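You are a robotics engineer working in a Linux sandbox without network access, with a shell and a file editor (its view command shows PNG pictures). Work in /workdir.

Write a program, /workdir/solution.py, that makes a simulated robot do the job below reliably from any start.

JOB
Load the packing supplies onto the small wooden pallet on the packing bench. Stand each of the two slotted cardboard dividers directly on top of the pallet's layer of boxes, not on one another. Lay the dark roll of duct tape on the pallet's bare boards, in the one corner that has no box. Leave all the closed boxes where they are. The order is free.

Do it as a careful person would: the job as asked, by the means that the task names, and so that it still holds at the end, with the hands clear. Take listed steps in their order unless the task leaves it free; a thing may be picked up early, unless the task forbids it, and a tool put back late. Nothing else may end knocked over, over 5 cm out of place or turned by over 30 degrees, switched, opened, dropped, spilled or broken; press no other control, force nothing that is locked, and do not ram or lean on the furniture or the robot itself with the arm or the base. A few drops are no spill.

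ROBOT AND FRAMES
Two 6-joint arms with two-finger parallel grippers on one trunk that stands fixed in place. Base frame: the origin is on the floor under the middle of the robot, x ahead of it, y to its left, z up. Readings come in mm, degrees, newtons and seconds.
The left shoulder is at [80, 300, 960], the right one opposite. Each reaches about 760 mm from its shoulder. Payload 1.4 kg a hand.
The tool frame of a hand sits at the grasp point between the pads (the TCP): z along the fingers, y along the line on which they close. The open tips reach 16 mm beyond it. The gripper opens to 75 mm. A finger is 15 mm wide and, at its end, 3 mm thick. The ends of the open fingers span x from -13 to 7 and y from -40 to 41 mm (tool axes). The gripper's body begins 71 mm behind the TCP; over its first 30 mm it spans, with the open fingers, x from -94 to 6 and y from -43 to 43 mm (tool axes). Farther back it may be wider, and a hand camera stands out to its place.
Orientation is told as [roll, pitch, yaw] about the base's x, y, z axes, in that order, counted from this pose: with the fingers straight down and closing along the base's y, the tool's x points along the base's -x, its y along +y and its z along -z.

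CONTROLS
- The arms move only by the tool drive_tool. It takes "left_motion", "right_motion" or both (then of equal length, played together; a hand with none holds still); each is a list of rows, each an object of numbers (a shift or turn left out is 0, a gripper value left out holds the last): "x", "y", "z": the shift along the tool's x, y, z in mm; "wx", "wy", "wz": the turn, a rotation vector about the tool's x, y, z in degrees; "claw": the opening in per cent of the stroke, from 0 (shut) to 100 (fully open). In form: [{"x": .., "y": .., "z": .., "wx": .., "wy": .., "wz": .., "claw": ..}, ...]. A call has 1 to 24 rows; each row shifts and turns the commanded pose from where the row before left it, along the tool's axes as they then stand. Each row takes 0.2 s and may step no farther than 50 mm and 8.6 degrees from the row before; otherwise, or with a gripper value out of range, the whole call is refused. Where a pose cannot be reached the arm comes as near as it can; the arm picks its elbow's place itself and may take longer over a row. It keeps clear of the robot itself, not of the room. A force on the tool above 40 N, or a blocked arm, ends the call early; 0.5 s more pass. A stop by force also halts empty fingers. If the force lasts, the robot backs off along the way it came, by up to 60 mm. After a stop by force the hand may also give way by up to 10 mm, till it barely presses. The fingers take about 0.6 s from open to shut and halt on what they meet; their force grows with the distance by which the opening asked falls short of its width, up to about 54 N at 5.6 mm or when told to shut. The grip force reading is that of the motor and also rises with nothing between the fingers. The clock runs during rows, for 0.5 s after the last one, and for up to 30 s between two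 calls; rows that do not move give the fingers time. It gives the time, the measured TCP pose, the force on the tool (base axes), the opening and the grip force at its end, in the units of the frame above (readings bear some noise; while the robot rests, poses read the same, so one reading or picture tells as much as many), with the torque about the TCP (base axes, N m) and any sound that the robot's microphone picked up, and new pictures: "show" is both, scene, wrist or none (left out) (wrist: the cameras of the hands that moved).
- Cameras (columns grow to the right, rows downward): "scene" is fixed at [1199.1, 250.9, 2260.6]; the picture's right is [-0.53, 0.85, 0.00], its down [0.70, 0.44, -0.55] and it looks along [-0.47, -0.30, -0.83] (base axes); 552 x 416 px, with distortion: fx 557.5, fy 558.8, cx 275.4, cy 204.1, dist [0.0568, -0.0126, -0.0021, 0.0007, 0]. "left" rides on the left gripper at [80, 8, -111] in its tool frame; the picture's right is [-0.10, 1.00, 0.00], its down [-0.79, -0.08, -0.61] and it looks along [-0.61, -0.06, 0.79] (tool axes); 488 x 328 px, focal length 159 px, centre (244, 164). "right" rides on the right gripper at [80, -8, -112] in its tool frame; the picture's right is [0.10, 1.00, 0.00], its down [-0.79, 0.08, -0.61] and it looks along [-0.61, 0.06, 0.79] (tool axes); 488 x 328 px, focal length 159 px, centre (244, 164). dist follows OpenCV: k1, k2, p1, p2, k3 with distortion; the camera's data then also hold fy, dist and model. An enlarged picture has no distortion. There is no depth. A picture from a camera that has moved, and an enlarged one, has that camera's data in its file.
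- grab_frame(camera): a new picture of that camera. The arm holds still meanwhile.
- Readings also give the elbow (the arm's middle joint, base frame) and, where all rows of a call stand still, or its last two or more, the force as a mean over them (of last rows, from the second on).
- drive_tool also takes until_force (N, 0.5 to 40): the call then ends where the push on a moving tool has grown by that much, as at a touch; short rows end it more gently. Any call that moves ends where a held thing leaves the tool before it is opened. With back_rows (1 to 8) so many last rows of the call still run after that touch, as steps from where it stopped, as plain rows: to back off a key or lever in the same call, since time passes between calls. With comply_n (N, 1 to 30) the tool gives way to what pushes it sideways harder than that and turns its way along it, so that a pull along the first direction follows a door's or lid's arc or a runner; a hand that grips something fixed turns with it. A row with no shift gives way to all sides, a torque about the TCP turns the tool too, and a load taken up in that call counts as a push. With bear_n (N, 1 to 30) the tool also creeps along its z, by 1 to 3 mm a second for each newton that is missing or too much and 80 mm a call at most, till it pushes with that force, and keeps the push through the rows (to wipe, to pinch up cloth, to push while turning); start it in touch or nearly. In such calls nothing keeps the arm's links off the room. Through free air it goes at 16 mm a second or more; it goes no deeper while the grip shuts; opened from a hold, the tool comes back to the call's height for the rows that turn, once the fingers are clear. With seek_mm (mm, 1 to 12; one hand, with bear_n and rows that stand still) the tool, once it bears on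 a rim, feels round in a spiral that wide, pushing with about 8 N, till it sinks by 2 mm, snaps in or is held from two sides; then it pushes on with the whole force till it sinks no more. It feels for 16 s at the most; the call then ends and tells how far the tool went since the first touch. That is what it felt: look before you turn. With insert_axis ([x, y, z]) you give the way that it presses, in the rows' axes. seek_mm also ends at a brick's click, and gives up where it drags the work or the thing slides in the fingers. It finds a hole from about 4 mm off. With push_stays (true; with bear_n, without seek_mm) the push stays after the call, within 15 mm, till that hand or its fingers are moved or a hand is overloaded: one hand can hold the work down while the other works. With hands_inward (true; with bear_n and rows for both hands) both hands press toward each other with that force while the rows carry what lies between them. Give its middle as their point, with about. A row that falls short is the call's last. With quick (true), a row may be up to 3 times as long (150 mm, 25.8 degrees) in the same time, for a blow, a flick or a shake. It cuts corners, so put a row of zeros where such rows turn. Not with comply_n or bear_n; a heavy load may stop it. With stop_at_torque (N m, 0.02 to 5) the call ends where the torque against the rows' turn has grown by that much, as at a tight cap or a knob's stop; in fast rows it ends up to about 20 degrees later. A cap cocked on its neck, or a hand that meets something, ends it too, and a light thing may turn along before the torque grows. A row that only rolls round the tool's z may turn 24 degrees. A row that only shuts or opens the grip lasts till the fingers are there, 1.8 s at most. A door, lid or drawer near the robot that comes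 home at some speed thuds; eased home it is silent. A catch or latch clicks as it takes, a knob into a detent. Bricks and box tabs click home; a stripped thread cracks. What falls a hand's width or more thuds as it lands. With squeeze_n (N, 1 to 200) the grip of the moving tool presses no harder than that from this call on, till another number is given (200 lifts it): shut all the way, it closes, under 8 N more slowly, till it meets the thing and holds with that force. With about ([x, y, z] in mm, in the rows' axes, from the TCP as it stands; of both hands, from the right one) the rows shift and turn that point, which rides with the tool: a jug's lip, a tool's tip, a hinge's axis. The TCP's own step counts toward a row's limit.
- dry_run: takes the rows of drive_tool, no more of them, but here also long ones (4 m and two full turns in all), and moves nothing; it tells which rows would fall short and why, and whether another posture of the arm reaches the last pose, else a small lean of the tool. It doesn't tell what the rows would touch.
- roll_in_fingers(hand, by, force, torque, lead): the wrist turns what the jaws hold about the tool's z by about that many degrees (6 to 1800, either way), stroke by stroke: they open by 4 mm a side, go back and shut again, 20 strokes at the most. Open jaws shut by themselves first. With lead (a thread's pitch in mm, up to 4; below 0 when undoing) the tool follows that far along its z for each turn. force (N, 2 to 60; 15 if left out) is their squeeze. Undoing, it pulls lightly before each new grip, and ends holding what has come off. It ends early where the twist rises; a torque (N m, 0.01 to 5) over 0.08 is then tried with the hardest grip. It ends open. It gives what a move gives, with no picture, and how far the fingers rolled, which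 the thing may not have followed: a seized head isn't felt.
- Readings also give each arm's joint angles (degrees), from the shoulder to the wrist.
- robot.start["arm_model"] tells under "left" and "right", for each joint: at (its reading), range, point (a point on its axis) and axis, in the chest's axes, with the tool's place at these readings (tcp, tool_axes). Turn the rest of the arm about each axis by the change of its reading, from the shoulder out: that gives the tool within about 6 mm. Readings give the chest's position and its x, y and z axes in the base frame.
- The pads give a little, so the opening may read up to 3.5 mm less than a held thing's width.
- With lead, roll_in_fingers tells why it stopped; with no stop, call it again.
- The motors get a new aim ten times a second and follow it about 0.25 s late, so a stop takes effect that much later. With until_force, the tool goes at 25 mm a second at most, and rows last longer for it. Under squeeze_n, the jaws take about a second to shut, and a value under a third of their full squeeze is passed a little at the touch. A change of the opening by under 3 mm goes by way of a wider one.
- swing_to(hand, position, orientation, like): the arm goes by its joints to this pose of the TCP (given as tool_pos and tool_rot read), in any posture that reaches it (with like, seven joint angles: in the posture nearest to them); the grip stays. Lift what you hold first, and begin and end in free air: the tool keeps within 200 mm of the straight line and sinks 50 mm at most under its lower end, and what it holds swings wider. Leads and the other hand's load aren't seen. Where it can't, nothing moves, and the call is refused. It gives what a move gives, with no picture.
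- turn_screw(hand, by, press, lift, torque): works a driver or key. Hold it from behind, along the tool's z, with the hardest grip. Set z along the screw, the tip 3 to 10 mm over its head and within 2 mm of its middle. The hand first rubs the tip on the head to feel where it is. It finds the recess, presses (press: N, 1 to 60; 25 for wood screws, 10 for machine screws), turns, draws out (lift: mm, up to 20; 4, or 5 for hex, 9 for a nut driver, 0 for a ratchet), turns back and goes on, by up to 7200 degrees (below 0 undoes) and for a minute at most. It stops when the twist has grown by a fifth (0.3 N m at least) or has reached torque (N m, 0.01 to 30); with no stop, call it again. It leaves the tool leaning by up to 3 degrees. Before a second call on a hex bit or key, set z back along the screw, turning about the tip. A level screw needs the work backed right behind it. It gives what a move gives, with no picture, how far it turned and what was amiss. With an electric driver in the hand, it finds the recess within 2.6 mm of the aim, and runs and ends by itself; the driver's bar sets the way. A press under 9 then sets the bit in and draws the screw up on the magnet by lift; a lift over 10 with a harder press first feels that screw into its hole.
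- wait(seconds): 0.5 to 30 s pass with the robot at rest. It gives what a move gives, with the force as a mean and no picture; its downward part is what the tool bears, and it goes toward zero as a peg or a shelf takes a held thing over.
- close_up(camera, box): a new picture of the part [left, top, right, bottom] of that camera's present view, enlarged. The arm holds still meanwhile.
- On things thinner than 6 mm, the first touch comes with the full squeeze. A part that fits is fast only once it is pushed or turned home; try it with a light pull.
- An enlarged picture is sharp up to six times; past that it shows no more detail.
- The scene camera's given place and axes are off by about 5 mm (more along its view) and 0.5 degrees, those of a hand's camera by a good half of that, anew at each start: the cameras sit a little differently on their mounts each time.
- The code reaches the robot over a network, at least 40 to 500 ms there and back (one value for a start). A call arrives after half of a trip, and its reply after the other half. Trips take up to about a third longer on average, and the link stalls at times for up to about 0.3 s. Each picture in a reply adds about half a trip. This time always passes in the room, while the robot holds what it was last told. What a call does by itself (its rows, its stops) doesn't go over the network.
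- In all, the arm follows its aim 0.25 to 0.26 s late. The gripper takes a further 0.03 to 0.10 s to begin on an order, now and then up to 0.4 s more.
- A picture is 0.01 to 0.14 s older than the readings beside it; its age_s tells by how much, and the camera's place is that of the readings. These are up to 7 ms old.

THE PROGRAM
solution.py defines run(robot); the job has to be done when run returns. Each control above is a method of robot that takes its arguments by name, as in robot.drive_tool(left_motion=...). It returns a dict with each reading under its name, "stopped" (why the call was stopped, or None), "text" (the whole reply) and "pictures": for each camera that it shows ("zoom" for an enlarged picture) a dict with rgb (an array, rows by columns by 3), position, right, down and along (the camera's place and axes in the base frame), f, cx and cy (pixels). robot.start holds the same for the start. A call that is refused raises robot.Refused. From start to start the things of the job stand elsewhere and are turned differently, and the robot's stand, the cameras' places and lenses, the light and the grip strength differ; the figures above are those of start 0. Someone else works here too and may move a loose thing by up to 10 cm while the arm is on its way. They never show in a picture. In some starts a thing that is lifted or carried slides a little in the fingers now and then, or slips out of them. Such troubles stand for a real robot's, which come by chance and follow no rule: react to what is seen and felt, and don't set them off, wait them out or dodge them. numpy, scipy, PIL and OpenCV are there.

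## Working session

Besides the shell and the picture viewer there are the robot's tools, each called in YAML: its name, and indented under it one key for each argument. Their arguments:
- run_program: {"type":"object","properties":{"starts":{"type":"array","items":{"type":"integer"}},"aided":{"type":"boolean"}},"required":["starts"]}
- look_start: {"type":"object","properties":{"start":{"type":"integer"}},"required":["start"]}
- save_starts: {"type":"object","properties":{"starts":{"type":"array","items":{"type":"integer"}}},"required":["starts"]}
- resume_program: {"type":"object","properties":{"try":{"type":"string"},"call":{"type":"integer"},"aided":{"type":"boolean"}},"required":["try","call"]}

Start 0 reads:
time_s: 0.0
left_tool_pos: [305.7, 299.9, 1033.2]
left_tool_rot: [0.4, -0.1, -0.6]
left_contact_force: [0.9, 0.9, 0.7]
left_ft_torque: [0.02, 0.01, 0.0]
left_opening: 74.9
left_finger_force: 0.0
left_joint angles: [0.3, 4.8, 0.0, 87.4, 87.7, 90.4, -0.3]
left_elbow: [102.0, 300.0, 1223.0]
right_tool_pos: [237.3, -461.8, 1034.5]
right_tool_rot: [-0.2, -0.2, -0.2]
right_contact_force: [0.3, -0.2, -0.2]
right_ft_torque: [-0.02, -0.01, -0.01]
right_opening: 74.9
right_finger_force: 0.2
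right_joint angles: [-36.2, 1.3, 0.0, 90.7, 87.7, 90.0, -35.9]
right_elbow: [81.0, -315.1, 1224.0]
chest position: [0.0, 0.1, 960.0]
chest axes: [[1.0, 0.0, 0.0], [0.0, 1.0, 0.0], [0.0, 0.0, 1.0]]
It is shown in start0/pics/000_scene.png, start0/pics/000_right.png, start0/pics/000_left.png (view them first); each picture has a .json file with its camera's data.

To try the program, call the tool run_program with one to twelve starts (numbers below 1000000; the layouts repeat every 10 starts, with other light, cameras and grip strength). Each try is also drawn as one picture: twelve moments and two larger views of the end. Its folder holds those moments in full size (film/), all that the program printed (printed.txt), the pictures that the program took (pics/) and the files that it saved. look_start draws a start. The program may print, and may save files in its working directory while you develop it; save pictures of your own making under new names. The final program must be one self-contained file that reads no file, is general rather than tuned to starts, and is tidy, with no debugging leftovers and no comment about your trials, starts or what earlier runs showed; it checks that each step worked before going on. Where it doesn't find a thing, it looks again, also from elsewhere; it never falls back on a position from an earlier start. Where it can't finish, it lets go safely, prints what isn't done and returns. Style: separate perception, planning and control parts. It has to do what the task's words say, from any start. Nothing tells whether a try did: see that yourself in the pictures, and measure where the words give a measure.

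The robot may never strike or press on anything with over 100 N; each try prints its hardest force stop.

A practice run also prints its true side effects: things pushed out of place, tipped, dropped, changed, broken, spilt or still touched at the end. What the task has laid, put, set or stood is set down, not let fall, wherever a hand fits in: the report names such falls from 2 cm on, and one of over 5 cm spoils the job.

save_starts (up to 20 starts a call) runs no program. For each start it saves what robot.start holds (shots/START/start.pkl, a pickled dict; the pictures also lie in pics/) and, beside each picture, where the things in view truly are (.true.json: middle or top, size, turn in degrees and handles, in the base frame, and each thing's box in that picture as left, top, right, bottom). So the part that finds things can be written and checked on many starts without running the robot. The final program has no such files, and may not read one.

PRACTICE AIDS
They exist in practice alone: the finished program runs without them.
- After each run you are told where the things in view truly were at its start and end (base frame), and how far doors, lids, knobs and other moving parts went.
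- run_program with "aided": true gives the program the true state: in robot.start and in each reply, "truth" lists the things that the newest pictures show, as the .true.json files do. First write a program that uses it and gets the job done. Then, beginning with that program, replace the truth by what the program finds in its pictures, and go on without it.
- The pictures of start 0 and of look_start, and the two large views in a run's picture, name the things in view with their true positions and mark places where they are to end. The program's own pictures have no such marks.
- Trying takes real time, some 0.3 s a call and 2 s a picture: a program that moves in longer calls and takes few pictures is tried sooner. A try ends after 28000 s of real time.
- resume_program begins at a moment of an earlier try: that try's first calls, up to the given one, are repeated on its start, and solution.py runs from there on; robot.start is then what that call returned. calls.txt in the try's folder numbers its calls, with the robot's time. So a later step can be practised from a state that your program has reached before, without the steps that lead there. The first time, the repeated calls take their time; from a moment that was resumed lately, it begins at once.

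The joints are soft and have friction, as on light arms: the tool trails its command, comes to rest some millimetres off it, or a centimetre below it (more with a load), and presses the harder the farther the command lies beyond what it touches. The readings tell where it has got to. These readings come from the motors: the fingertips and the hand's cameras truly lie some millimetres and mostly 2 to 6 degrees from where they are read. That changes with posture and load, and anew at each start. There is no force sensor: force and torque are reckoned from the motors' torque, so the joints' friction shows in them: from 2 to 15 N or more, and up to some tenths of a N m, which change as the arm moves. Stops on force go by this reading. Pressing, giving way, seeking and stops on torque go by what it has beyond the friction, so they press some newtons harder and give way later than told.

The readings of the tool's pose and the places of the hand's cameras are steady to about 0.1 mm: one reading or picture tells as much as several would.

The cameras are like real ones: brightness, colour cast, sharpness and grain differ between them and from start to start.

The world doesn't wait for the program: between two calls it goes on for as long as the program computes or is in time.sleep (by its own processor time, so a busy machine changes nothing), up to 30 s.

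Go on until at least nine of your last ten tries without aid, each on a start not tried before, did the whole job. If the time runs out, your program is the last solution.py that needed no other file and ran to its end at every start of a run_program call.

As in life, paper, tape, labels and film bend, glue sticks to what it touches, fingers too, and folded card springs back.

```bash
cd /workdir; ls -laR . | head -50; nproc; python3 -c "import numpy, scipy, cv2, PIL; print(numpy.__version__, scipy.__version__, cv2.__version__, PIL.__version__)"; python3 --version; for f in start0/pics/*.json; do echo $f; cat $f; echo; done
```

```text
.:
total 16
drwxr-xr-x  4 agent agent 4096 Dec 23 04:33 .
drwxr-xr-x 22 root  root  4096 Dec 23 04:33 ..
drwxr-xr-x  2 agent agent 4096 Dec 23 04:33 pics
drwxr-xr-x  3 agent agent 4096 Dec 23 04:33 start0

./pics:
total 8
drwxr-xr-x 2 agent agent 4096 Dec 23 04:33 .
drwxr-xr-x 4 agent agent 4096 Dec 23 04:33 ..

./start0:
total 12
drwxr-xr-x 3 agent agent 4096 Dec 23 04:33 .
drwxr-xr-x 4 agent agent 4096 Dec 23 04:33 ..
drwxr-xr-x 2 agent agent 4096 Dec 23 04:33 pics

./start0/pics:
total 832
drwxr-xr-x 2 agent agent   4096 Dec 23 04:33 .
drwxr-xr-x 3 agent agent   4096 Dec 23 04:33 ..
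-rw-r--r-- 1 agent agent    195 Jan  1  1970 000_left.json
-rw-r--r-- 1 agent agent 235094 Jan  1  1970 000_left.png
-rw-r--r-- 1 agent agent    197 Jan  1  1970 000_right.json
-rw-r--r-- 1 agent agent 232625 Jan  1  1970 000_right.png
-rw-r--r-- 1 agent agent    275 Jan  1  1970 000_scene.json
-rw-r--r-- 1 agent agent 356475 Jan  1  1970 000_scene.png
2
2.3.5 1.16.1 4.12.0 12.3.0
Python 3.13.15
start0/pics/000_left.json
{"position": [225.4, 307.5, 1143.8], "right": [0.1082, 0.9941, 0.0056], "down": [0.7851, -0.089, 0.613], "along": [0.6099, -0.0619, -0.7901], "f": 158.8, "cx": 244.0, "cy": 164.0, "age_s": 0.021}
start0/pics/000_right.json
{"position": [156.3, -468.0, 1145.4], "right": [-0.0932, 0.9956, -0.0048], "down": [0.7854, 0.0764, 0.6143], "along": [0.612, 0.0535, -0.7891], "f": 158.8, "cx": 244.0, "cy": 164.0, "age_s": 0.022}
start0/pics/000_scene.json
{"position": [1199.1, 250.9, 2260.6], "right": [-0.5345, 0.8452, 0.0], "down": [0.7032, 0.4447, -0.5548], "along": [-0.4689, -0.2965, -0.832], "f": 557.5, "cx": 275.4, "cy": 204.1, "fy": 558.8, "dist": [0.0568, -0.0126, -0.0021, 0.0007, 0], "model": "radial", "age_s": 0.028}
```

View /workdir/start0/pics/000_scene.png

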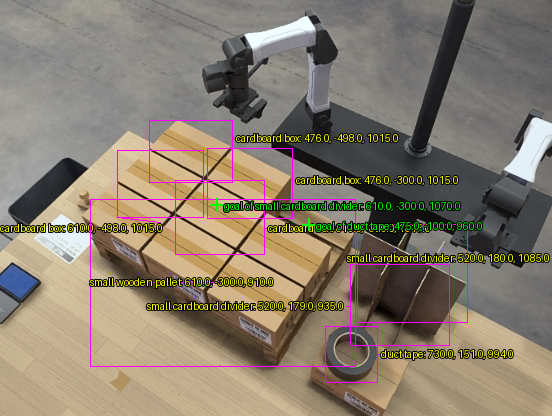

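View /workdir/start0/pics/000_left.png

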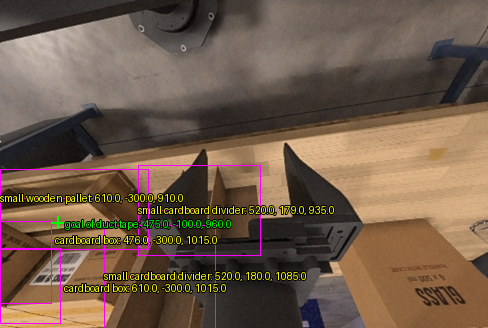

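View /workdir/start0/pics/000_right.png

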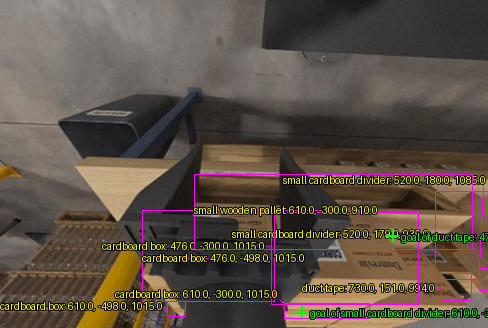

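save_starts:
  starts: [0,1,2,3,4,5,6,7,8,9,10,11,12,13,14,15,16,17,18,19]

```text
shots/0: start.pkl, pics/000_scene.true.json, pics/000_right.true.json, pics/000_left.true.json
shots/1: start.pkl, pics/000_scene.true.json, pics/000_right.true.json, pics/000_left.true.json
shots/2: start.pkl, pics/000_scene.true.json, pics/000_right.true.json, pics/000_left.true.json
shots/3: start.pkl, pics/000_scene.true.json, pics/000_right.true.json, pics/000_left.true.json
shots/4: start.pkl, pics/000_scene.true.json, pics/000_right.true.json, pics/000_left.true.json
shots/5: start.pkl, pics/000_scene.true.json, pics/000_right.true.json, pics/000_left.true.json
shots/6: start.pkl, pics/000_scene.true.json, pics/000_right.true.json, pics/000_left.true.json
shots/7: start.pkl, pics/000_scene.true.json, pics/000_right.true.json, pics/000_left.true.json
shots/8: start.pkl, pics/000_scene.true.json, pics/000_right.true.json, pics/000_left.true.json
shots/9: start.pkl, pics/000_scene.true.json, pics/000_right.true.json, pics/000_left.true.json
shots/10: start.pkl, pics/000_scene.true.json, pics/000_right.true.json, pics/000_left.true.json
shots/11: start.pkl, pics/000_scene.true.json, pics/000_right.true.json, pics/000_left.true.json
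shots/12: start.pkl, pics/000_scene.true.json, pics/000_right.true.json, pics/000_left.true.json
shots/13: start.pkl, pics/000_scene.true.json, pics/000_right.true.json, pics/000_left.true.json
shots/14: start.pkl, pics/000_scene.true.json, pics/000_right.true.json, pics/000_left.true.json
shots/15: start.pkl, pics/000_scene.true.json, pics/000_right.true.json, pics/000_left.true.json
shots/16: start.pkl, pics/000_scene.true.json, pics/000_right.true.json, pics/000_left.true.json
shots/17: start.pkl, pics/000_scene.true.json, pics/000_right.true.json, pics/000_left.true.json
shots/18: start.pkl, pics/000_scene.true.json, pics/000_right.true.json, pics/000_left.true.json
shots/19: start.pkl, pics/000_scene.true.json, pics/000_right.true.json, pics/000_left.true.json
```

```bash
cd /workdir; ls -R shots/0; cat shots/0/pics/000_scene.true.json; echo; python3 -c "
import pickle
s=pickle.load(open('shots/0/start.pkl','rb'))
for k,v in s.items():
    if k=='pictures':
        for c,p in v.items(): print(c,{a:(b if a!='rgb' else b.shape) for a,b in p.items()})
    else: print(k,':',v)
"
```

```text
shots/0:
pics
start.pkl

shots/0/pics:
000_left.json
000_left.png
000_left.true.json
000_right.json
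000_right.png
000_right.true.json
000_scene.json
000_scene.png
000_scene.true.json
{"time_s": 0.0, "things": [{"name": "small cardboard divider", "centre": [520.0, 180.0, 1085.0], "size": [246.0, 164.0, 150.0], "yaw": -90.0, "tilt": 0, "foot_top_z": [1010.0, 1160.0], "box": [357, 224, 467, 322]}, {"name": "pallet stack", "top": [610.0, -300.0, 1070.0], "size": [600.0, 400.0], "yaw": -90.0}, {"name": "small cardboard divider", "centre": [520.0, 179.0, 935.0], "size": [246.0, 164.0, 150.0], "yaw": -90.0, "tilt": 0, "foot_top_z": [860.0, 1010.0], "box": [350, 264, 449, 345]}, {"name": "duct tape", "centre": [730.0, 151.0, 994.0], "size": [115.0, 115.0, 48.0], "yaw": -3.0, "tilt": 0, "foot_top_z": [970.0, 1018.0], "box": [325, 326, 377, 382]}, {"name": "free pallet corner", "top": [475.0, -100.0, 960.0], "size": [196.0, 132.0], "yaw": -90.0}, {"name": "cardboard box", "centre": [476.0, -498.0, 1015.0], "size": [190.0, 128.0, 110.0], "yaw": -90.0, "tilt": 0, "foot_top_z": [960.0, 1070.0], "box": [149, 120, 232, 182]}, {"name": "cardboard box", "centre": [476.0, -300.0, 1015.0], "size": [190.0, 128.0, 110.0], "yaw": -90.0, "tilt": 0, "foot_top_z": [960.0, 1070.0], "box": [207, 148, 292, 218]}, {"name": "cardboard box", "centre": [610.0, -498.0, 1015.0], "size": [190.0, 128.0, 110.0], "yaw": -90.0, "tilt": 0, "foot_top_z": [960.0, 1070.0], "box": [117, 150, 203, 217]}, {"name": "cardboard box", "centre": [610.0, -300.0, 1015.0], "size": [190.0, 128.0, 110.0], "yaw": -91.0, "tilt": 0, "foot_top_z": [960.0, 1070.0], "box": [175, 180, 264, 254]}, {"name": "small wooden pallet", "centre": [610.0, -300.0, 910.0], "size": [600.0, 400.0, 100.0], "yaw": -90.0, "tilt": 0, "foot_top_z": [860.0, 960.0], "box": [90, 199, 355, 366]}]}
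stopped : None
text : time_s: 0.0
left_tool_pos: [305.7, 299.9, 1033.2]
left_tool_rot: [0.4, -0.1, -0.6]
left_contact_force: [0.9, 0.9, 0.7]
left_ft_torque: [0.02, 0.01, 0.0]
left_opening: 74.9
left_finger_force: 0.0
left_joint angles: [0.3, 4.8, 0.0, 87.4, 87.7, 90.4, -0.3]
left_elbow: [102.0, 300.0, 1223.0]
right_tool_pos: [237.3, -461.8, 1034.5]
right_tool_rot: [-0.2, -0.2, -0.2]
right_contact_force: [0.3, -0.2, -0.2]
right_ft_torque: [-0.02, -0.01, -0.01]
right_opening: 74.9
right_finger_force: 0.2
right_joint angles: [-36.2, 1.3, 0.0, 90.7, 87.7, 90.0, -35.9]
right_elbow: [81.0, -315.1, 1224.0]
chest position: [0.0, 0.1, 960.0]
chest axes: [[1.0, 0.0, 0.0], [0.0, 1.0, 0.0], [0.0, 0.0, 1.0]]
time_s : 0.0
left_tool_pos : [305.7, 299.9, 1033.2]
left_tool_rot : [0.4, -0.1, -0.6]
left_contact_force : [0.9, 0.9, 0.7]
left_ft_torque : [0.02, 0.01, 0.0]
left_opening : 74.9
left_finger_force : 0.0
left_joint angles : [0.3, 4.8, 0.0, 87.4, 87.7, 90.4, -0.3]
left_elbow : [102.0, 300.0, 1223.0]
right_tool_pos : [237.3, -461.8, 1034.5]
right_tool_rot : [-0.2, -0.2, -0.2]
right_contact_force : [0.3, -0.2, -0.2]
right_ft_torque : [-0.02, -0.01, -0.01]
right_opening : 74.9
right_finger_force : 0.2
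right_joint angles : [-36.2, 1.3, 0.0, 90.7, 87.7, 90.0, -35.9]
right_elbow : [81.0, -315.1, 1224.0]
chest position : [0.0, 0.1, 960.0]
chest axes : [[1.0, 0.0, 0.0], [0.0, 1.0, 0.0], [0.0, 0.0, 1.0]]
scene {'position': array([1199.1,  250.9, 2260.6]), 'right': array([-0.5345,  0.8452,  0.    ]), 'down': array([ 0.7032,  0.4447, -0.5548]), 'along': array([-0.4689, -0.2965, -0.832 ]), 'f': 557.5, 'cx': 275.4, 'cy': 204.1, 'fy': 558.8, 'dist': array([ 0.0568, -0.0126, -0.0021,  0.0007,  0.    ]), 'model': 'radial', 'age_s': 0.028, 'rgb': (416, 552, 3)}
right {'position': array([ 156.3, -468. , 1145.4]), 'right': array([-0.0932,  0.9956, -0.0048]), 'down': array([0.7854, 0.0764, 0.6143]), 'along': array([ 0.612 ,  0.0535, -0.7891]), 'f': 158.8, 'cx': 244.0, 'cy': 164.0, 'age_s': 0.022, 'rgb': (328, 488, 3)}
left {'position': array([ 225.4,  307.5, 1143.8]), 'right': array([0.1082, 0.9941, 0.0056]), 'down': array([ 0.7851, -0.089 ,  0.613 ]), 'along': array([ 0.6099, -0.0619, -0.7901]), 'f': 158.8, 'cx': 244.0, 'cy': 164.0, 'age_s': 0.021, 'rgb': (328, 488, 3)}
arm_model : {'left': {'at': [0.34, 4.82, 0.0, 87.43, 87.66, 90.38, -0.26], 'range': [[-148.0, 173.0], [-88.0, 118.0], [0.0, 0.0], [2.0, 175.0], [-88.0, 88.0], [2.0, 178.0], [-118.0, 118.0]], 'point': [[60.0, 300.0, -40.9], [80.0, 299.9, 0.0], [80.0, 299.9, 0.0], [102.2, 299.7, 263.1], [349.3, 298.3, 313.4], [389.0, 298.1, 239.5], [349.5, 298.5, 204.1]], 'axis': [[0.0, 0.0, -1.0], [0.0059, 1.0, 0.0], [0.0, 0.0, 0.0], [0.0059, 1.0, 0.0], [0.0059, 1.0, 0.0], [1.0, -0.0059, 0.0017], [-0.0018, -0.0066, 1.0]], 'slides': [False, False, False, False, False, False, False], 'tcp': [305.8, 299.8, 73.1], 'tool_axes': [[-0.9999, 0.0105, -0.0017], [0.0104, 0.9999, 0.0066], [0.0018, 0.0066, -1.0]]}, 'right': {'at': [-36.2, 1.34, 0.0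, 90.75, 87.66, 90.03, -35.95], 'range': [[-148.0, 173.0], [-88.0, 118.0], [0.0, 0.0], [2.0, 175.0], [-88.0, 88.0], [2.0, 178.0], [-118.0, 118.0]], 'point': [[60.0, -300.0, -40.9], [76.2, -311.8, 0.0], [76.2, -311.8, 0.0], [81.1, -315.4, 263.9], [280.5, -461.3, 315.0], [312.6, -484.9, 241.1], [280.8, -461.6, 205.7]], 'axis': [[0.0, 0.0, 1.0], [0.5906, 0.807, 0.0], [0.0, 0.0, 0.0], [0.5906, 0.807, 0.0], [0.5906, 0.807, 0.0], [-0.807, 0.5905, -0.0043], [0.0032, -0.003, -1.0]], 'slides': [False, False, False, False, False, False, False], 'tcp': [237.3, -461.8, 74.5], 'tool_axes': [[-1.0, 0.0043, -0.0032], [0.0043, 1.0, -0.003], [0.0032, -0.003, -1.0]]}}
```

```bash
cd /workdir; mkdir -p dev; python3 -c "
import pickle,cv2,numpy as np
for g in range(3):
  ims=[]
  for i in range(g*4,g*4+4):
    s=pickle.load(open(f'shots/{i}/start.pkl','rb'))
    im=s['pictures']['scene']['rgb'][:,:,::-1].copy()
    im=cv2.resize(im,None,fx=1.6,fy=1.6,interpolation=cv2.INTER_CUBIC)
    cv2.putText(im,str(i),(10,30),0,1,(0,255,255),2)
    ims.append(im)
  cv2.imwrite(f'dev/m{g}.png',np.vstack([np.hstack(ims[:2]),np.hstack(ims[2:])]))
"
```

```text
(no output)
```

View /workdir/dev/m0.png

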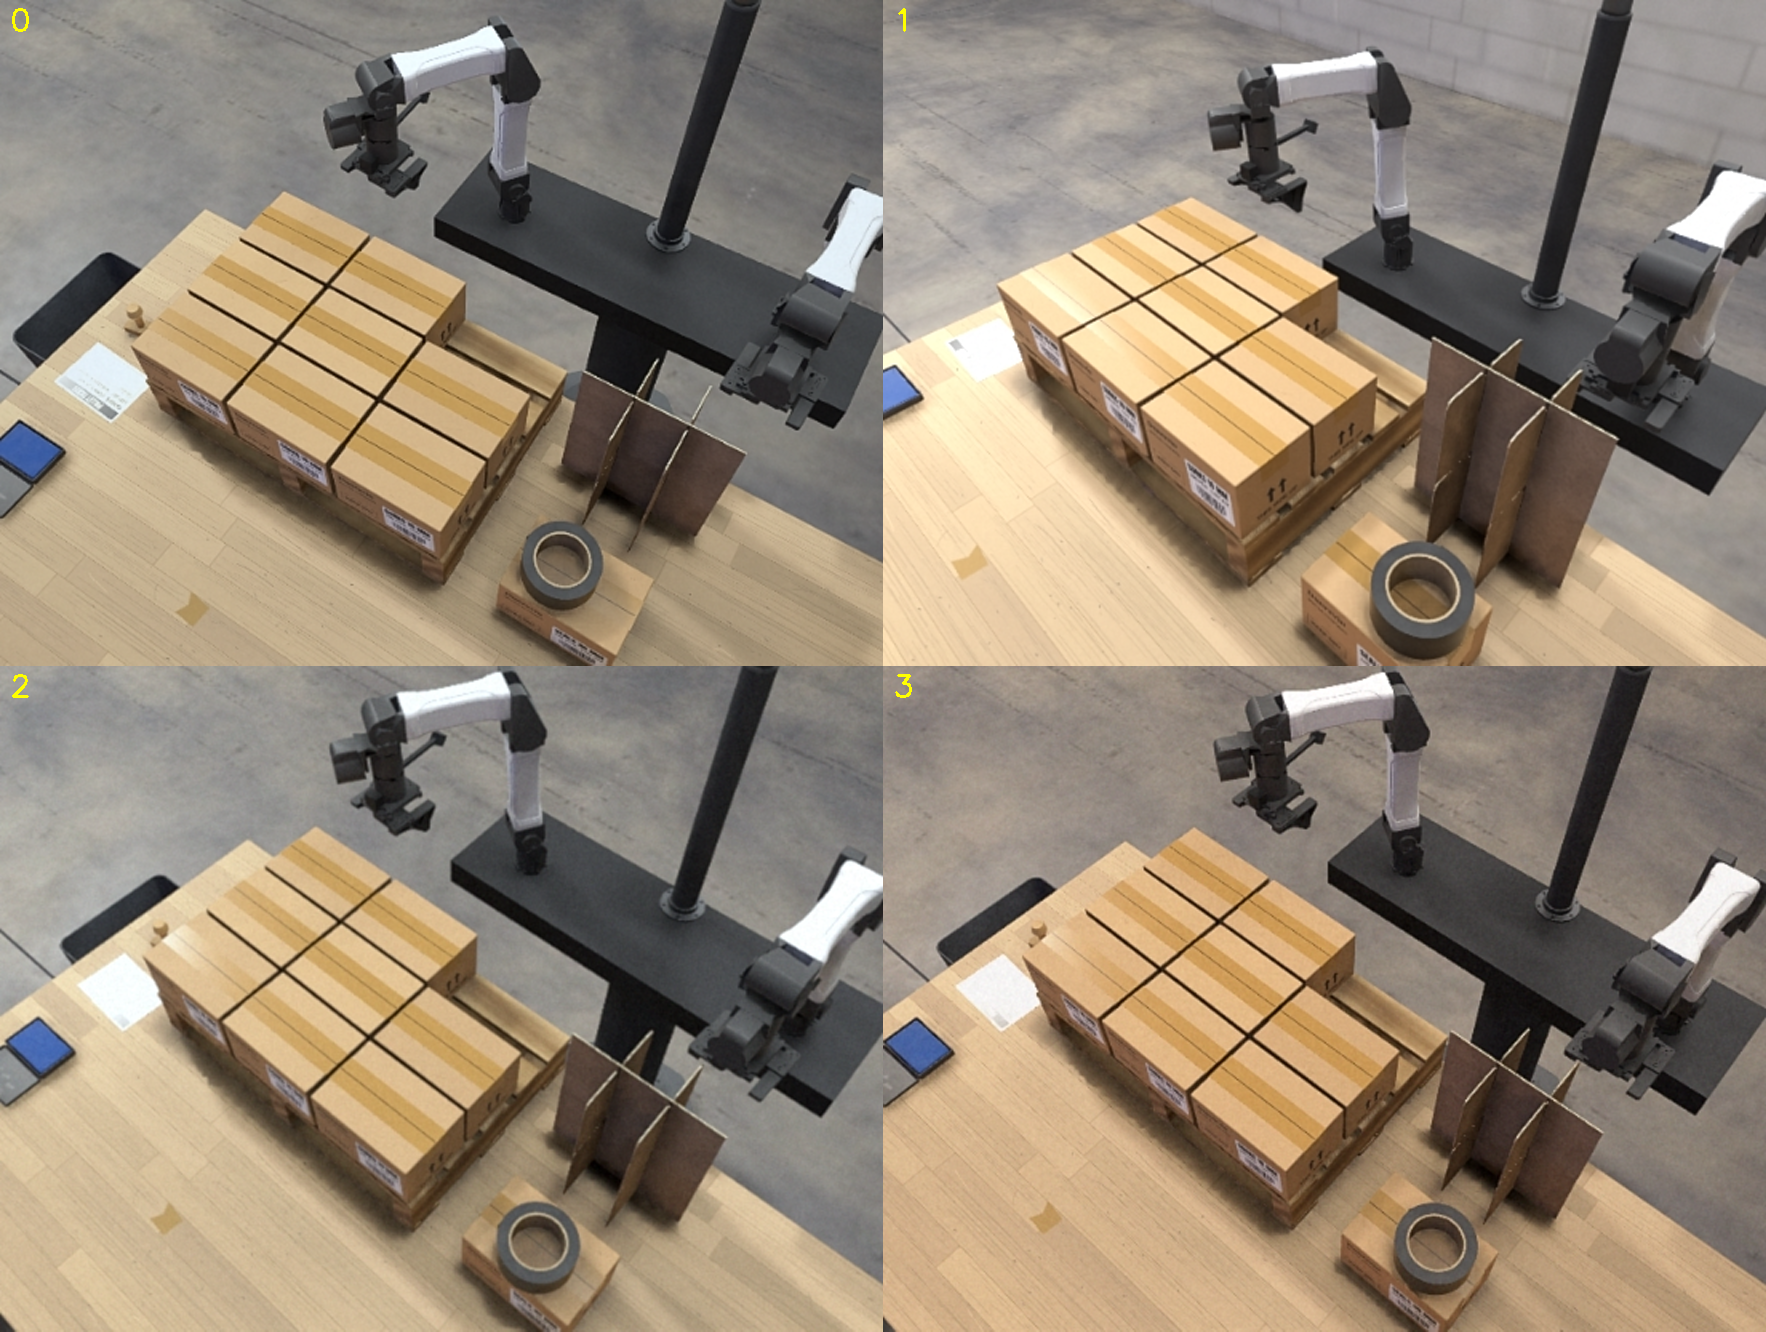

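View /workdir/dev/m1.png

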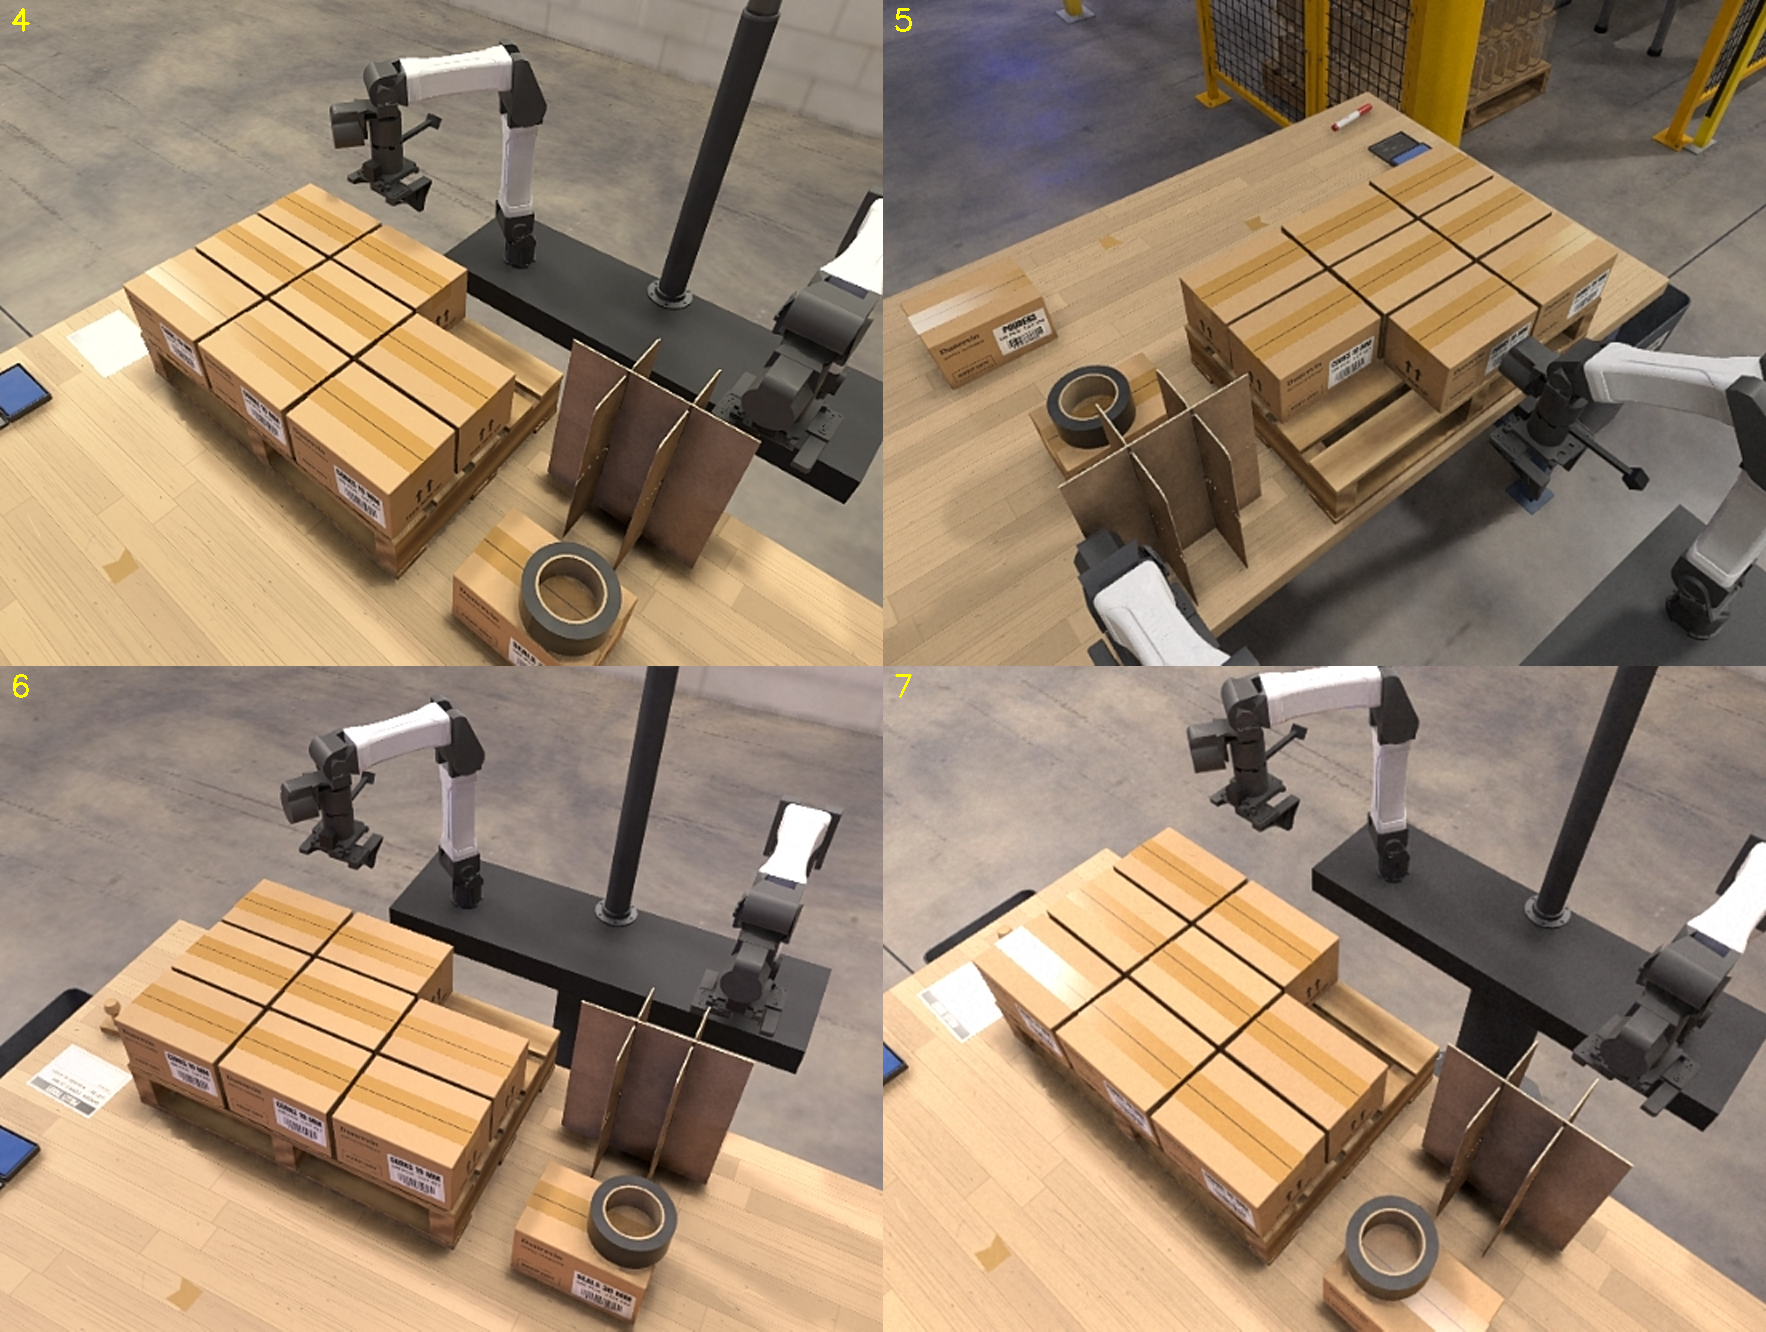

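View /workdir/dev/m2.png

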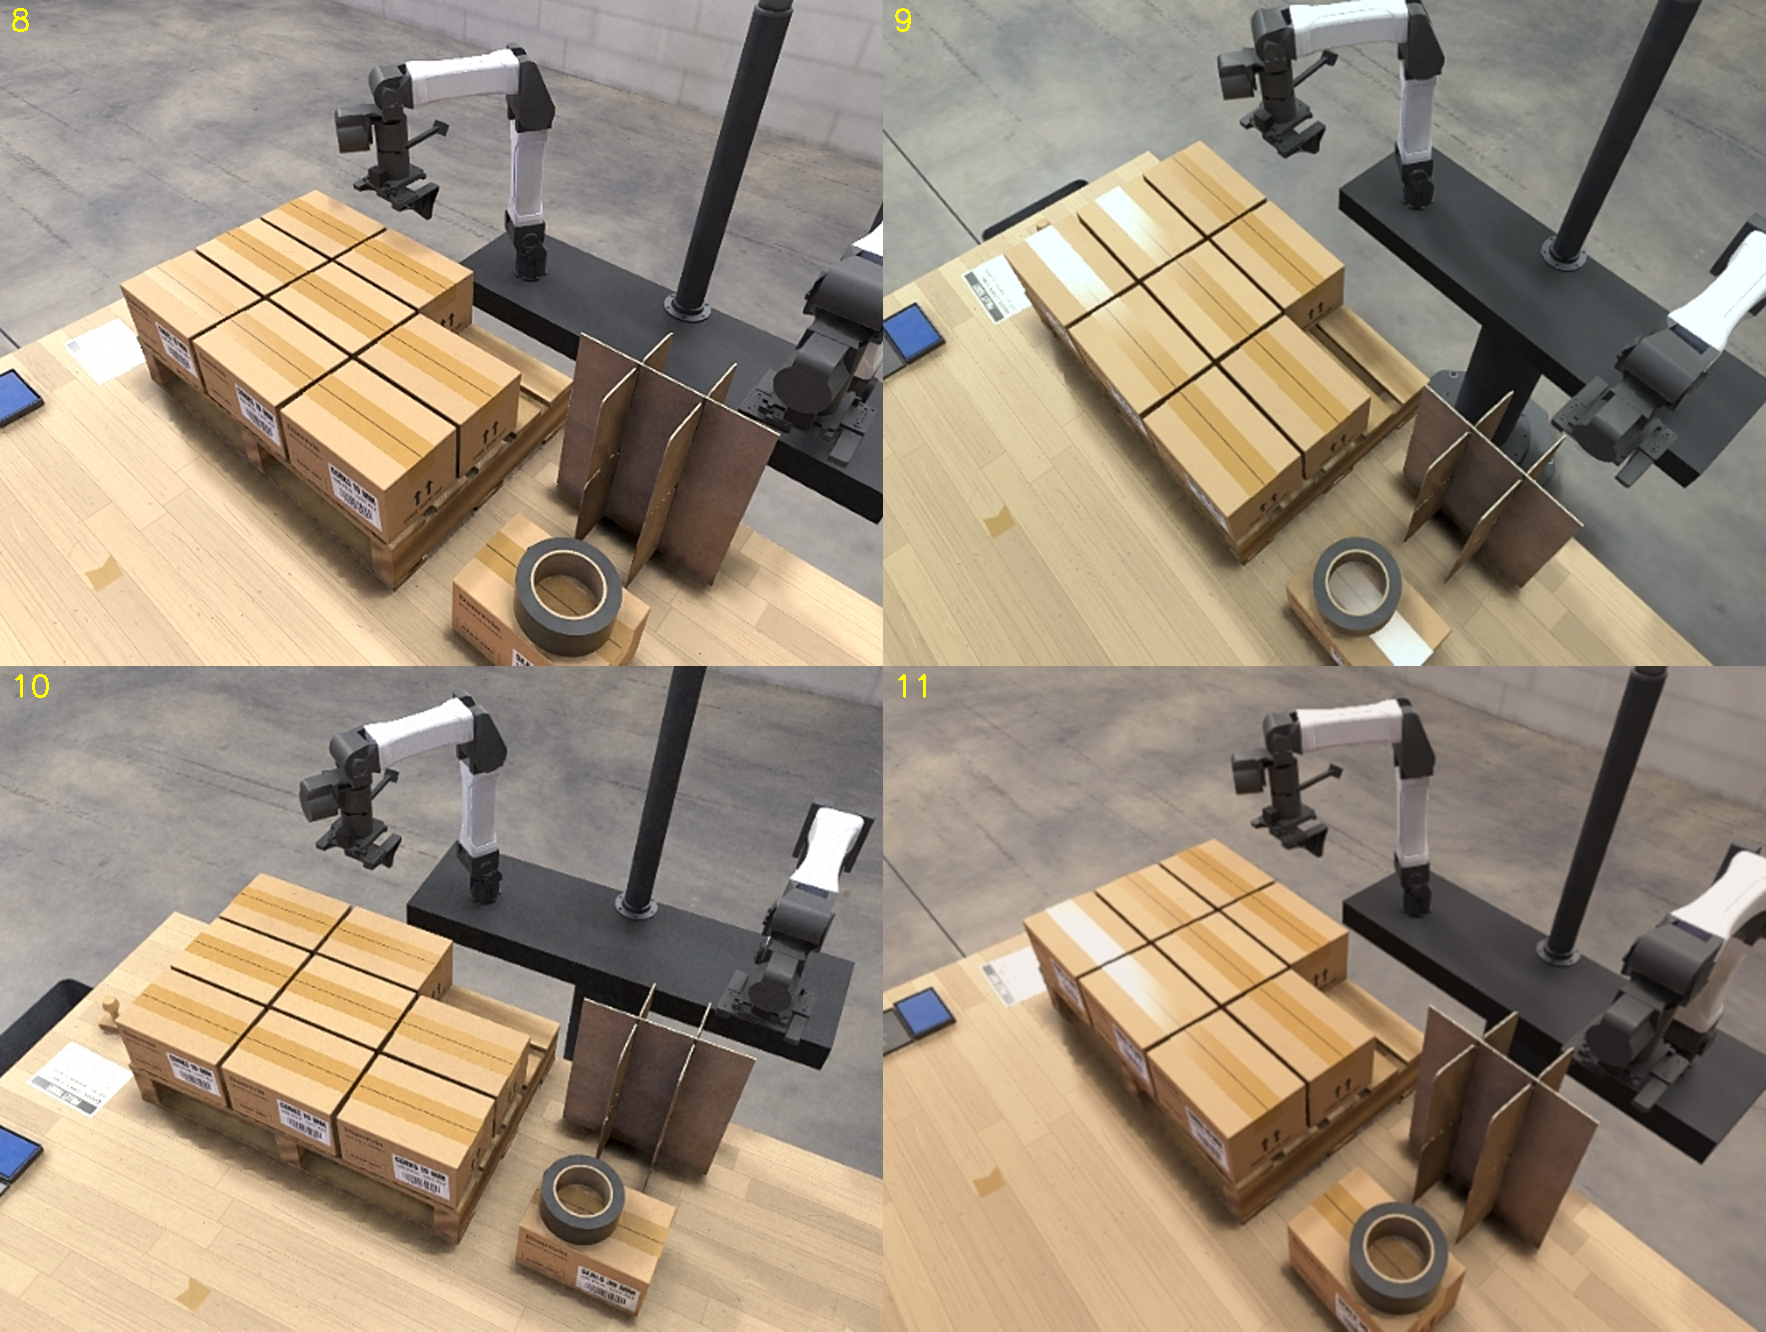

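```bash
cd /workdir; python3 -c "
import json,pickle
for i in range(20):
    t=json.load(open(f'shots/{i}/pics/000_scene.true.json'))
    s=pickle.load(open(f'shots/{i}/start.pkl','rb'))
    print('---',i,s['pictures']['scene']['position'],s['pictures']['scene']['along'],s['pictures']['scene']['f'],s['left_tool_pos'],s['right_tool_pos'],s['chest position'])
    for o in t['things']:
        if o['name']=='cardboard box': continue
        print('   ',o['name'],o.get('centre',o.get('top')),o['size'],o['yaw'])
"
```

```text
--- 0 [1199.1  250.9 2260.6] [-0.4689 -0.2965 -0.832 ] 557.5 [305.7, 299.9, 1033.2] [237.3, -461.8, 1034.5] [0.0, 0.1, 960.0]
    small cardboard divider [520.0, 180.0, 1085.0] [246.0, 164.0, 150.0] -90.0
    pallet stack [610.0, -300.0, 1070.0] [600.0, 400.0] -90.0
    small cardboard divider [520.0, 179.0, 935.0] [246.0, 164.0, 150.0] -90.0
    duct tape [730.0, 151.0, 994.0] [115.0, 115.0, 48.0] -3.0
    free pallet corner [475.0, -100.0, 960.0] [196.0, 132.0] -90.0
    small wooden pallet [610.0, -300.0, 910.0] [600.0, 400.0, 100.0] -90.0
--- 1 [1109.8  471.7 1732.3] [-0.5574 -0.5309 -0.6383] 437.4 [306.7, 301.4, 1033.1] [242.4, -467.4, 1034.5] [0.1, 0.1, 960.0]
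    small cardboard divider [520.0, 230.0, 1085.0] [246.0, 164.0, 150.0] -90.0
    pallet stack [610.0, -250.0, 1070.0] [600.0, 400.0] -90.0
    small cardboard divider [520.0, 229.0, 935.0] [246.0, 164.0, 150.0] -90.0
    duct tape [729.0, 265.0, 994.0] [115.0, 115.0, 48.0] -75.0
    free pallet corner [475.0, -50.0, 960.0] [196.0, 132.0] -90.0
    small wooden pallet [610.0, -250.0, 910.0] [600.0, 400.0, 100.0] -90.0
--- 2 [1156.6  423.3 2234. ] [-0.4333 -0.3773 -0.8185] 557.5 [306.2, 300.2, 1032.6] [243.3, -467.2, 1034.0] [-0.0, 0.0, 960.1]
    small cardboard divider [520.0, 230.0, 1085.0] [246.0, 164.0, 150.0] -90.0
    pallet stack [610.0, -250.0, 1070.0] [600.0, 400.0] -90.0
    small cardboard divider [520.0, 229.0, 935.0] [246.0, 164.0, 150.0] -90.0
    duct tape [743.0, 231.0, 994.0] [115.0, 115.0, 48.0] 18.0
    free pallet corner [475.0, -50.0, 960.0] [196.0, 132.0] -90.0
    small wooden pallet [610.0, -250.0, 910.0] [600.0, 400.0, 100.0] -90.0
--- 3 [1167.8  429.1 2224.5] [-0.4402 -0.3804 -0.8133] 557.5 [306.2, 300.0, 1033.2] [237.0, -463.0, 1034.7] [-0.2, 0.0, 959.9]
    small cardboard divider [520.0, 230.0, 1085.0] [246.0, 164.0, 150.0] -90.0
    pallet stack [610.0, -250.0, 1070.0] [600.0, 400.0] -90.0
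    small cardboard divider [520.0, 229.0, 935.0] [246.0, 164.0, 150.0] -90.0
    duct tape [732.0, 255.0, 994.0] [115.0, 115.0, 48.0] -14.0
    free pallet corner [475.0, -50.0, 960.0] [196.0, 132.0] -90.0
    small wooden pallet [610.0, -250.0, 910.0] [600.0, 400.0, 100.0] -90.0
--- 4 [1068.8  336.5 1799. ] [-0.5461 -0.4624 -0.6985] 432.0 [314.4, 299.8, 1034.0] [237.3, -462.8, 1034.6] [0.1, 0.0, 959.8]
    small cardboard divider [470.0, 180.0, 1085.0] [246.0, 164.0, 150.0] -90.0
    pallet stack [560.0, -300.0, 1070.0] [600.0, 400.0] -90.0
    small cardboard divider [470.0, 179.0, 935.0] [246.0, 164.0, 150.0] -90.0
    duct tape [684.0, 214.0, 994.0] [115.0, 115.0, 48.0] 73.0
    free pallet corner [425.0, -100.0, 960.0] [196.0, 132.0] -90.0
    small wooden pallet [560.0, -300.0, 910.0] [600.0, 400.0, 100.0] -90.0
--- 5 [  89.6  339.5 1866.3] [ 0.5183 -0.42   -0.745 ] 450.1 [399.3, 300.5, 886.1] [303.1, -300.1, 885.0] [-0.1, -0.1, 960.0]
    small cardboard divider [570.0, 180.0, 1085.0] [246.0, 164.0, 150.0] -90.0
    pallet stack [660.0, -300.0, 1070.0] [600.0, 400.0] -90.0
    small cardboard divider [570.0, 179.0, 935.0] [246.0, 164.0, 150.0] -90.0
    duct tape [776.0, 200.0, 994.0] [115.0, 115.0, 48.0] -90.0
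    free pallet corner [525.0, -100.0, 960.0] [196.0, 132.0] -90.0
    small wooden pallet [660.0, -300.0, 910.0] [600.0, 400.0, 100.0] -90.0
--- 6 [1405.7  336.8 2083.6] [-0.6207 -0.3247 -0.7136] 557.5 [305.3, 302.7, 1033.1] [237.0, -462.9, 1034.6] [0.2, 0.1, 960.0]
    small cardboard divider [520.0, 230.0, 1085.0] [246.0, 164.0, 150.0] -90.0
    pallet stack [610.0, -250.0, 1070.0] [600.0, 400.0] -90.0
    small cardboard divider [520.0, 229.0, 935.0] [246.0, 164.0, 150.0] -90.0
    duct tape [722.0, 276.0, 994.0] [115.0, 115.0, 48.0] -94.0
    free pallet corner [475.0, -50.0, 960.0] [196.0, 132.0] -90.0
    small wooden pallet [610.0, -250.0, 910.0] [600.0, 400.0, 100.0] -90.0
--- 7 [1004.7  305.3 1939.8] [-0.4573 -0.3908 -0.7989] 460.0 [305.0, 299.5, 1032.7] [236.8, -463.1, 1034.6] [0.2, -0.2, 960.1]
    small cardboard divider [520.0, 230.0, 1085.0] [246.0, 164.0, 150.0] -90.0
    pallet stack [610.0, -250.0, 1070.0] [600.0, 400.0] -90.0
    small cardboard divider [520.0, 229.0, 935.0] [246.0, 164.0, 150.0] -90.0
    duct tape [716.0, 182.0, 994.0] [115.0, 115.0, 48.0] -91.0
    free pallet corner [475.0, -50.0, 960.0] [196.0, 132.0] -90.0
    small wooden pallet [610.0, -250.0, 910.0] [600.0, 400.0, 100.0] -90.0
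--- 8 [1081.2  388.6 1742.2] [-0.5673 -0.513  -0.6443] 446.1 [305.7, 302.1, 1033.1] [236.6, -463.1, 1034.5] [0.0, -0.0, 959.8]
    small cardboard divider [470.0, 180.0, 1085.0] [246.0, 164.0, 150.0] -90.0
    pallet stack [560.0, -300.0, 1070.0] [600.0, 400.0] -90.0
    small cardboard divider [470.0, 179.0, 935.0] [246.0, 164.0, 150.0] -90.0
    duct tape [682.0, 201.0, 994.0] [115.0, 115.0, 48.0] -6.0
    free pallet corner [425.0, -100.0, 960.0] [196.0, 132.0] -90.0
    small wooden pallet [560.0, -300.0, 910.0] [600.0, 400.0, 100.0] -90.0
--- 9 [ 914.5  340.1 1971.9] [-0.3679 -0.409  -0.8351] 440.0 [306.5, 302.8, 1033.5] [241.3, -465.4, 1034.7] [-0.0, -0.1, 960.0]
    small cardboard divider [520.0, 230.0, 1085.0] [246.0, 164.0, 150.0] -90.0
    pallet stack [610.0, -250.0, 1070.0] [600.0, 400.0] -90.0
    small cardboard divider [520.0, 229.0, 935.0] [246.0, 164.0, 150.0] -90.0
    duct tape [727.0, 205.0, 994.0] [115.0, 115.0, 48.0] 93.0
    free pallet corner [475.0, -50.0, 960.0] [196.0, 132.0] -90.0
    small wooden pallet [610.0, -250.0, 910.0] [600.0, 400.0, 100.0] -90.0
--- 10 [1386.4  252.4 2117.1] [-0.6109 -0.3027 -0.7315] 557.5 [305.8, 298.2, 1033.1] [236.8, -462.0, 1034.5] [0.0, -0.0, 960.1]
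    small cardboard divider [520.0, 180.0, 1085.0] [246.0, 164.0, 150.0] -90.0
    pallet stack [610.0, -300.0, 1070.0] [600.0, 400.0] -90.0
    small cardboard divider [520.0, 179.0, 935.0] [246.0, 164.0, 150.0] -90.0
    duct tape [730.0, 151.0, 994.0] [115.0, 115.0, 48.0] -3.0
    free pallet corner [475.0, -100.0, 960.0] [196.0, 132.0] -90.0
    small wooden pallet [610.0, -300.0, 910.0] [600.0, 400.0, 100.0] -90.0
--- 11 [1042.2  483.1 1785.4] [-0.4887 -0.5362 -0.6882] 423.8 [306.2, 299.6, 1033.0] [242.2, -467.5, 1034.4] [-0.1, -0.1, 960.1]
    small cardboard divider [520.0, 230.0, 1085.0] [246.0, 164.0, 150.0] -90.0
    pallet stack [610.0, -250.0, 1070.0] [600.0, 400.0] -90.0
    small cardboard divider [520.0, 229.0, 935.0] [246.0, 164.0, 150.0] -90.0
    duct tape [729.0, 265.0, 994.0] [115.0, 115.0, 48.0] -75.0
    free pallet corner [475.0, -50.0, 960.0] [196.0, 132.0] -90.0
    small wooden pallet [610.0, -250.0, 910.0] [600.0, 400.0, 100.0] -90.0
--- 12 [1202.7  305.4 1770.7] [-0.6374 -0.3888 -0.6652] 429.8 [305.8, 300.2, 1032.5] [243.3, -467.1, 1034.0] [0.1, -0.1, 960.0]
    small cardboard divider [520.0, 230.0, 1085.0] [246.0, 164.0, 150.0] -90.0
    pallet stack [610.0, -250.0, 1070.0] [600.0, 400.0] -90.0
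    small cardboard divider [520.0, 229.0, 935.0] [246.0, 164.0, 150.0] -90.0
    duct tape [743.0, 231.0, 994.0] [115.0, 115.0, 48.0] 18.0
    free pallet corner [475.0, -50.0, 960.0] [196.0, 132.0] -90.0
    small wooden pallet [610.0, -250.0, 910.0] [600.0, 400.0, 100.0] -90.0
--- 13 [  96.2  319.4 1969.3] [ 0.4105 -0.3718 -0.8326] 443.7 [306.1, 300.2, 1033.3] [236.8, -463.4, 1034.9] [-0.1, 0.0, 960.0]
    small cardboard divider [520.0, 230.0, 1085.0] [246.0, 164.0, 150.0] -90.0
    pallet stack [610.0, -250.0, 1070.0] [600.0, 400.0] -90.0
    small cardboard divider [520.0, 229.0, 935.0] [246.0, 164.0, 150.0] -90.0
    duct tape [732.0, 255.0, 994.0] [115.0, 115.0, 48.0] -14.0
    free pallet corner [475.0, -50.0, 960.0] [196.0, 132.0] -90.0
    small wooden pallet [610.0, -250.0, 910.0] [600.0, 400.0, 100.0] -90.0
--- 14 [  74.4  358.8 1932.1] [ 0.419  -0.4376 -0.7956] 446.9 [314.1, 301.1, 1033.0] [237.0, -462.9, 1034.5] [0.1, 0.0, 960.0]
    small cardboard divider [470.0, 180.0, 1085.0] [246.0, 164.0, 150.0] -90.0
    pallet stack [560.0, -300.0, 1070.0] [600.0, 400.0] -90.0
    small cardboard divider [470.0, 179.0, 935.0] [246.0, 164.0, 150.0] -90.0
    duct tape [684.0, 214.0, 994.0] [115.0, 115.0, 48.0] 73.0
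    free pallet corner [425.0, -100.0, 960.0] [196.0, 132.0] -90.0
    small wooden pallet [560.0, -300.0, 910.0] [600.0, 400.0, 100.0] -90.0
--- 15 [1297.1  394.  2133. ] [-0.51   -0.3994 -0.7618] 557.5 [399.1, 299.2, 885.5] [303.2, -302.1, 884.8] [-0.1, 0.0, 960.0]
    small cardboard divider [570.0, 180.0, 1085.0] [246.0, 164.0, 150.0] -90.0
    pallet stack [660.0, -300.0, 1070.0] [600.0, 400.0] -90.0
    small cardboard divider [570.0, 179.0, 935.0] [246.0, 164.0, 150.0] -90.0
    duct tape [776.0, 200.0, 994.0] [115.0, 115.0, 48.0] -90.0
    free pallet corner [525.0, -100.0, 960.0] [196.0, 132.0] -90.0
    small wooden pallet [660.0, -300.0, 910.0] [600.0, 400.0, 100.0] -90.0
--- 16 [ 194.8  400.8 1968.4] [ 0.3534 -0.4069 -0.8424] 419.1 [305.3, 300.5, 1033.0] [237.1, -462.9, 1034.6] [-0.0, -0.1, 960.2]
    small cardboard divider [520.0, 230.0, 1085.0] [246.0, 164.0, 150.0] -90.0
    pallet stack [610.0, -250.0, 1070.0] [600.0, 400.0] -90.0
    small cardboard divider [520.0, 229.0, 935.0] [246.0, 164.0, 150.0] -90.0
    duct tape [722.0, 276.0, 994.0] [115.0, 115.0, 48.0] -94.0
    free pallet corner [475.0, -50.0, 960.0] [196.0, 132.0] -90.0
    small wooden pallet [610.0, -250.0, 910.0] [600.0, 400.0, 100.0] -90.0
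--- 17 [1056.2  328.3 1891.5] [-0.5088 -0.412  -0.7559] 452.5 [304.8, 300.2, 1033.2] [236.7, -463.3, 1034.8] [-0.0, 0.0, 960.0]
    small cardboard divider [520.0, 230.0, 1085.0] [246.0, 164.0, 150.0] -90.0
    pallet stack [610.0, -250.0, 1070.0] [600.0, 400.0] -90.0
    small cardboard divider [520.0, 229.0, 935.0] [246.0, 164.0, 150.0] -90.0
    duct tape [716.0, 182.0, 994.0] [115.0, 115.0, 48.0] -91.0
    free pallet corner [475.0, -50.0, 960.0] [196.0, 132.0] -90.0
    small wooden pallet [610.0, -250.0, 910.0] [600.0, 400.0, 100.0] -90.0
--- 18 [ 726.8  385.6 1970.4] [-0.2539 -0.4529 -0.8547] 404.8 [305.8, 299.2, 1033.0] [236.7, -463.1, 1034.6] [0.1, 0.0, 959.9]
    small cardboard divider [470.0, 180.0, 1085.0] [246.0, 164.0, 150.0] -90.0
    pallet stack [560.0, -300.0, 1070.0] [600.0, 400.0] -90.0
    small cardboard divider [470.0, 179.0, 935.0] [246.0, 164.0, 150.0] -90.0
    duct tape [682.0, 201.0, 994.0] [115.0, 115.0, 48.0] -6.0
    free pallet corner [425.0, -100.0, 960.0] [196.0, 132.0] -90.0
    small wooden pallet [560.0, -300.0, 910.0] [600.0, 400.0, 100.0] -90.0
--- 19 [1122.1  463.9 1727.1] [-0.5792 -0.5333 -0.6166] 454.1 [306.0, 300.4, 1033.8] [241.5, -464.9, 1034.5] [0.2, -0.1, 960.0]
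    small cardboard divider [520.0, 230.0, 1085.0] [246.0, 164.0, 150.0] -90.0
    pallet stack [610.0, -250.0, 1070.0] [600.0, 400.0] -90.0
    small cardboard divider [520.0, 229.0, 935.0] [246.0, 164.0, 150.0] -90.0
    duct tape [727.0, 205.0, 994.0] [115.0, 115.0, 48.0] 93.0
    free pallet corner [475.0, -50.0, 960.0] [196.0, 132.0] -90.0
    small wooden pallet [610.0, -250.0, 910.0] [600.0, 400.0, 100.0] -90.0
```

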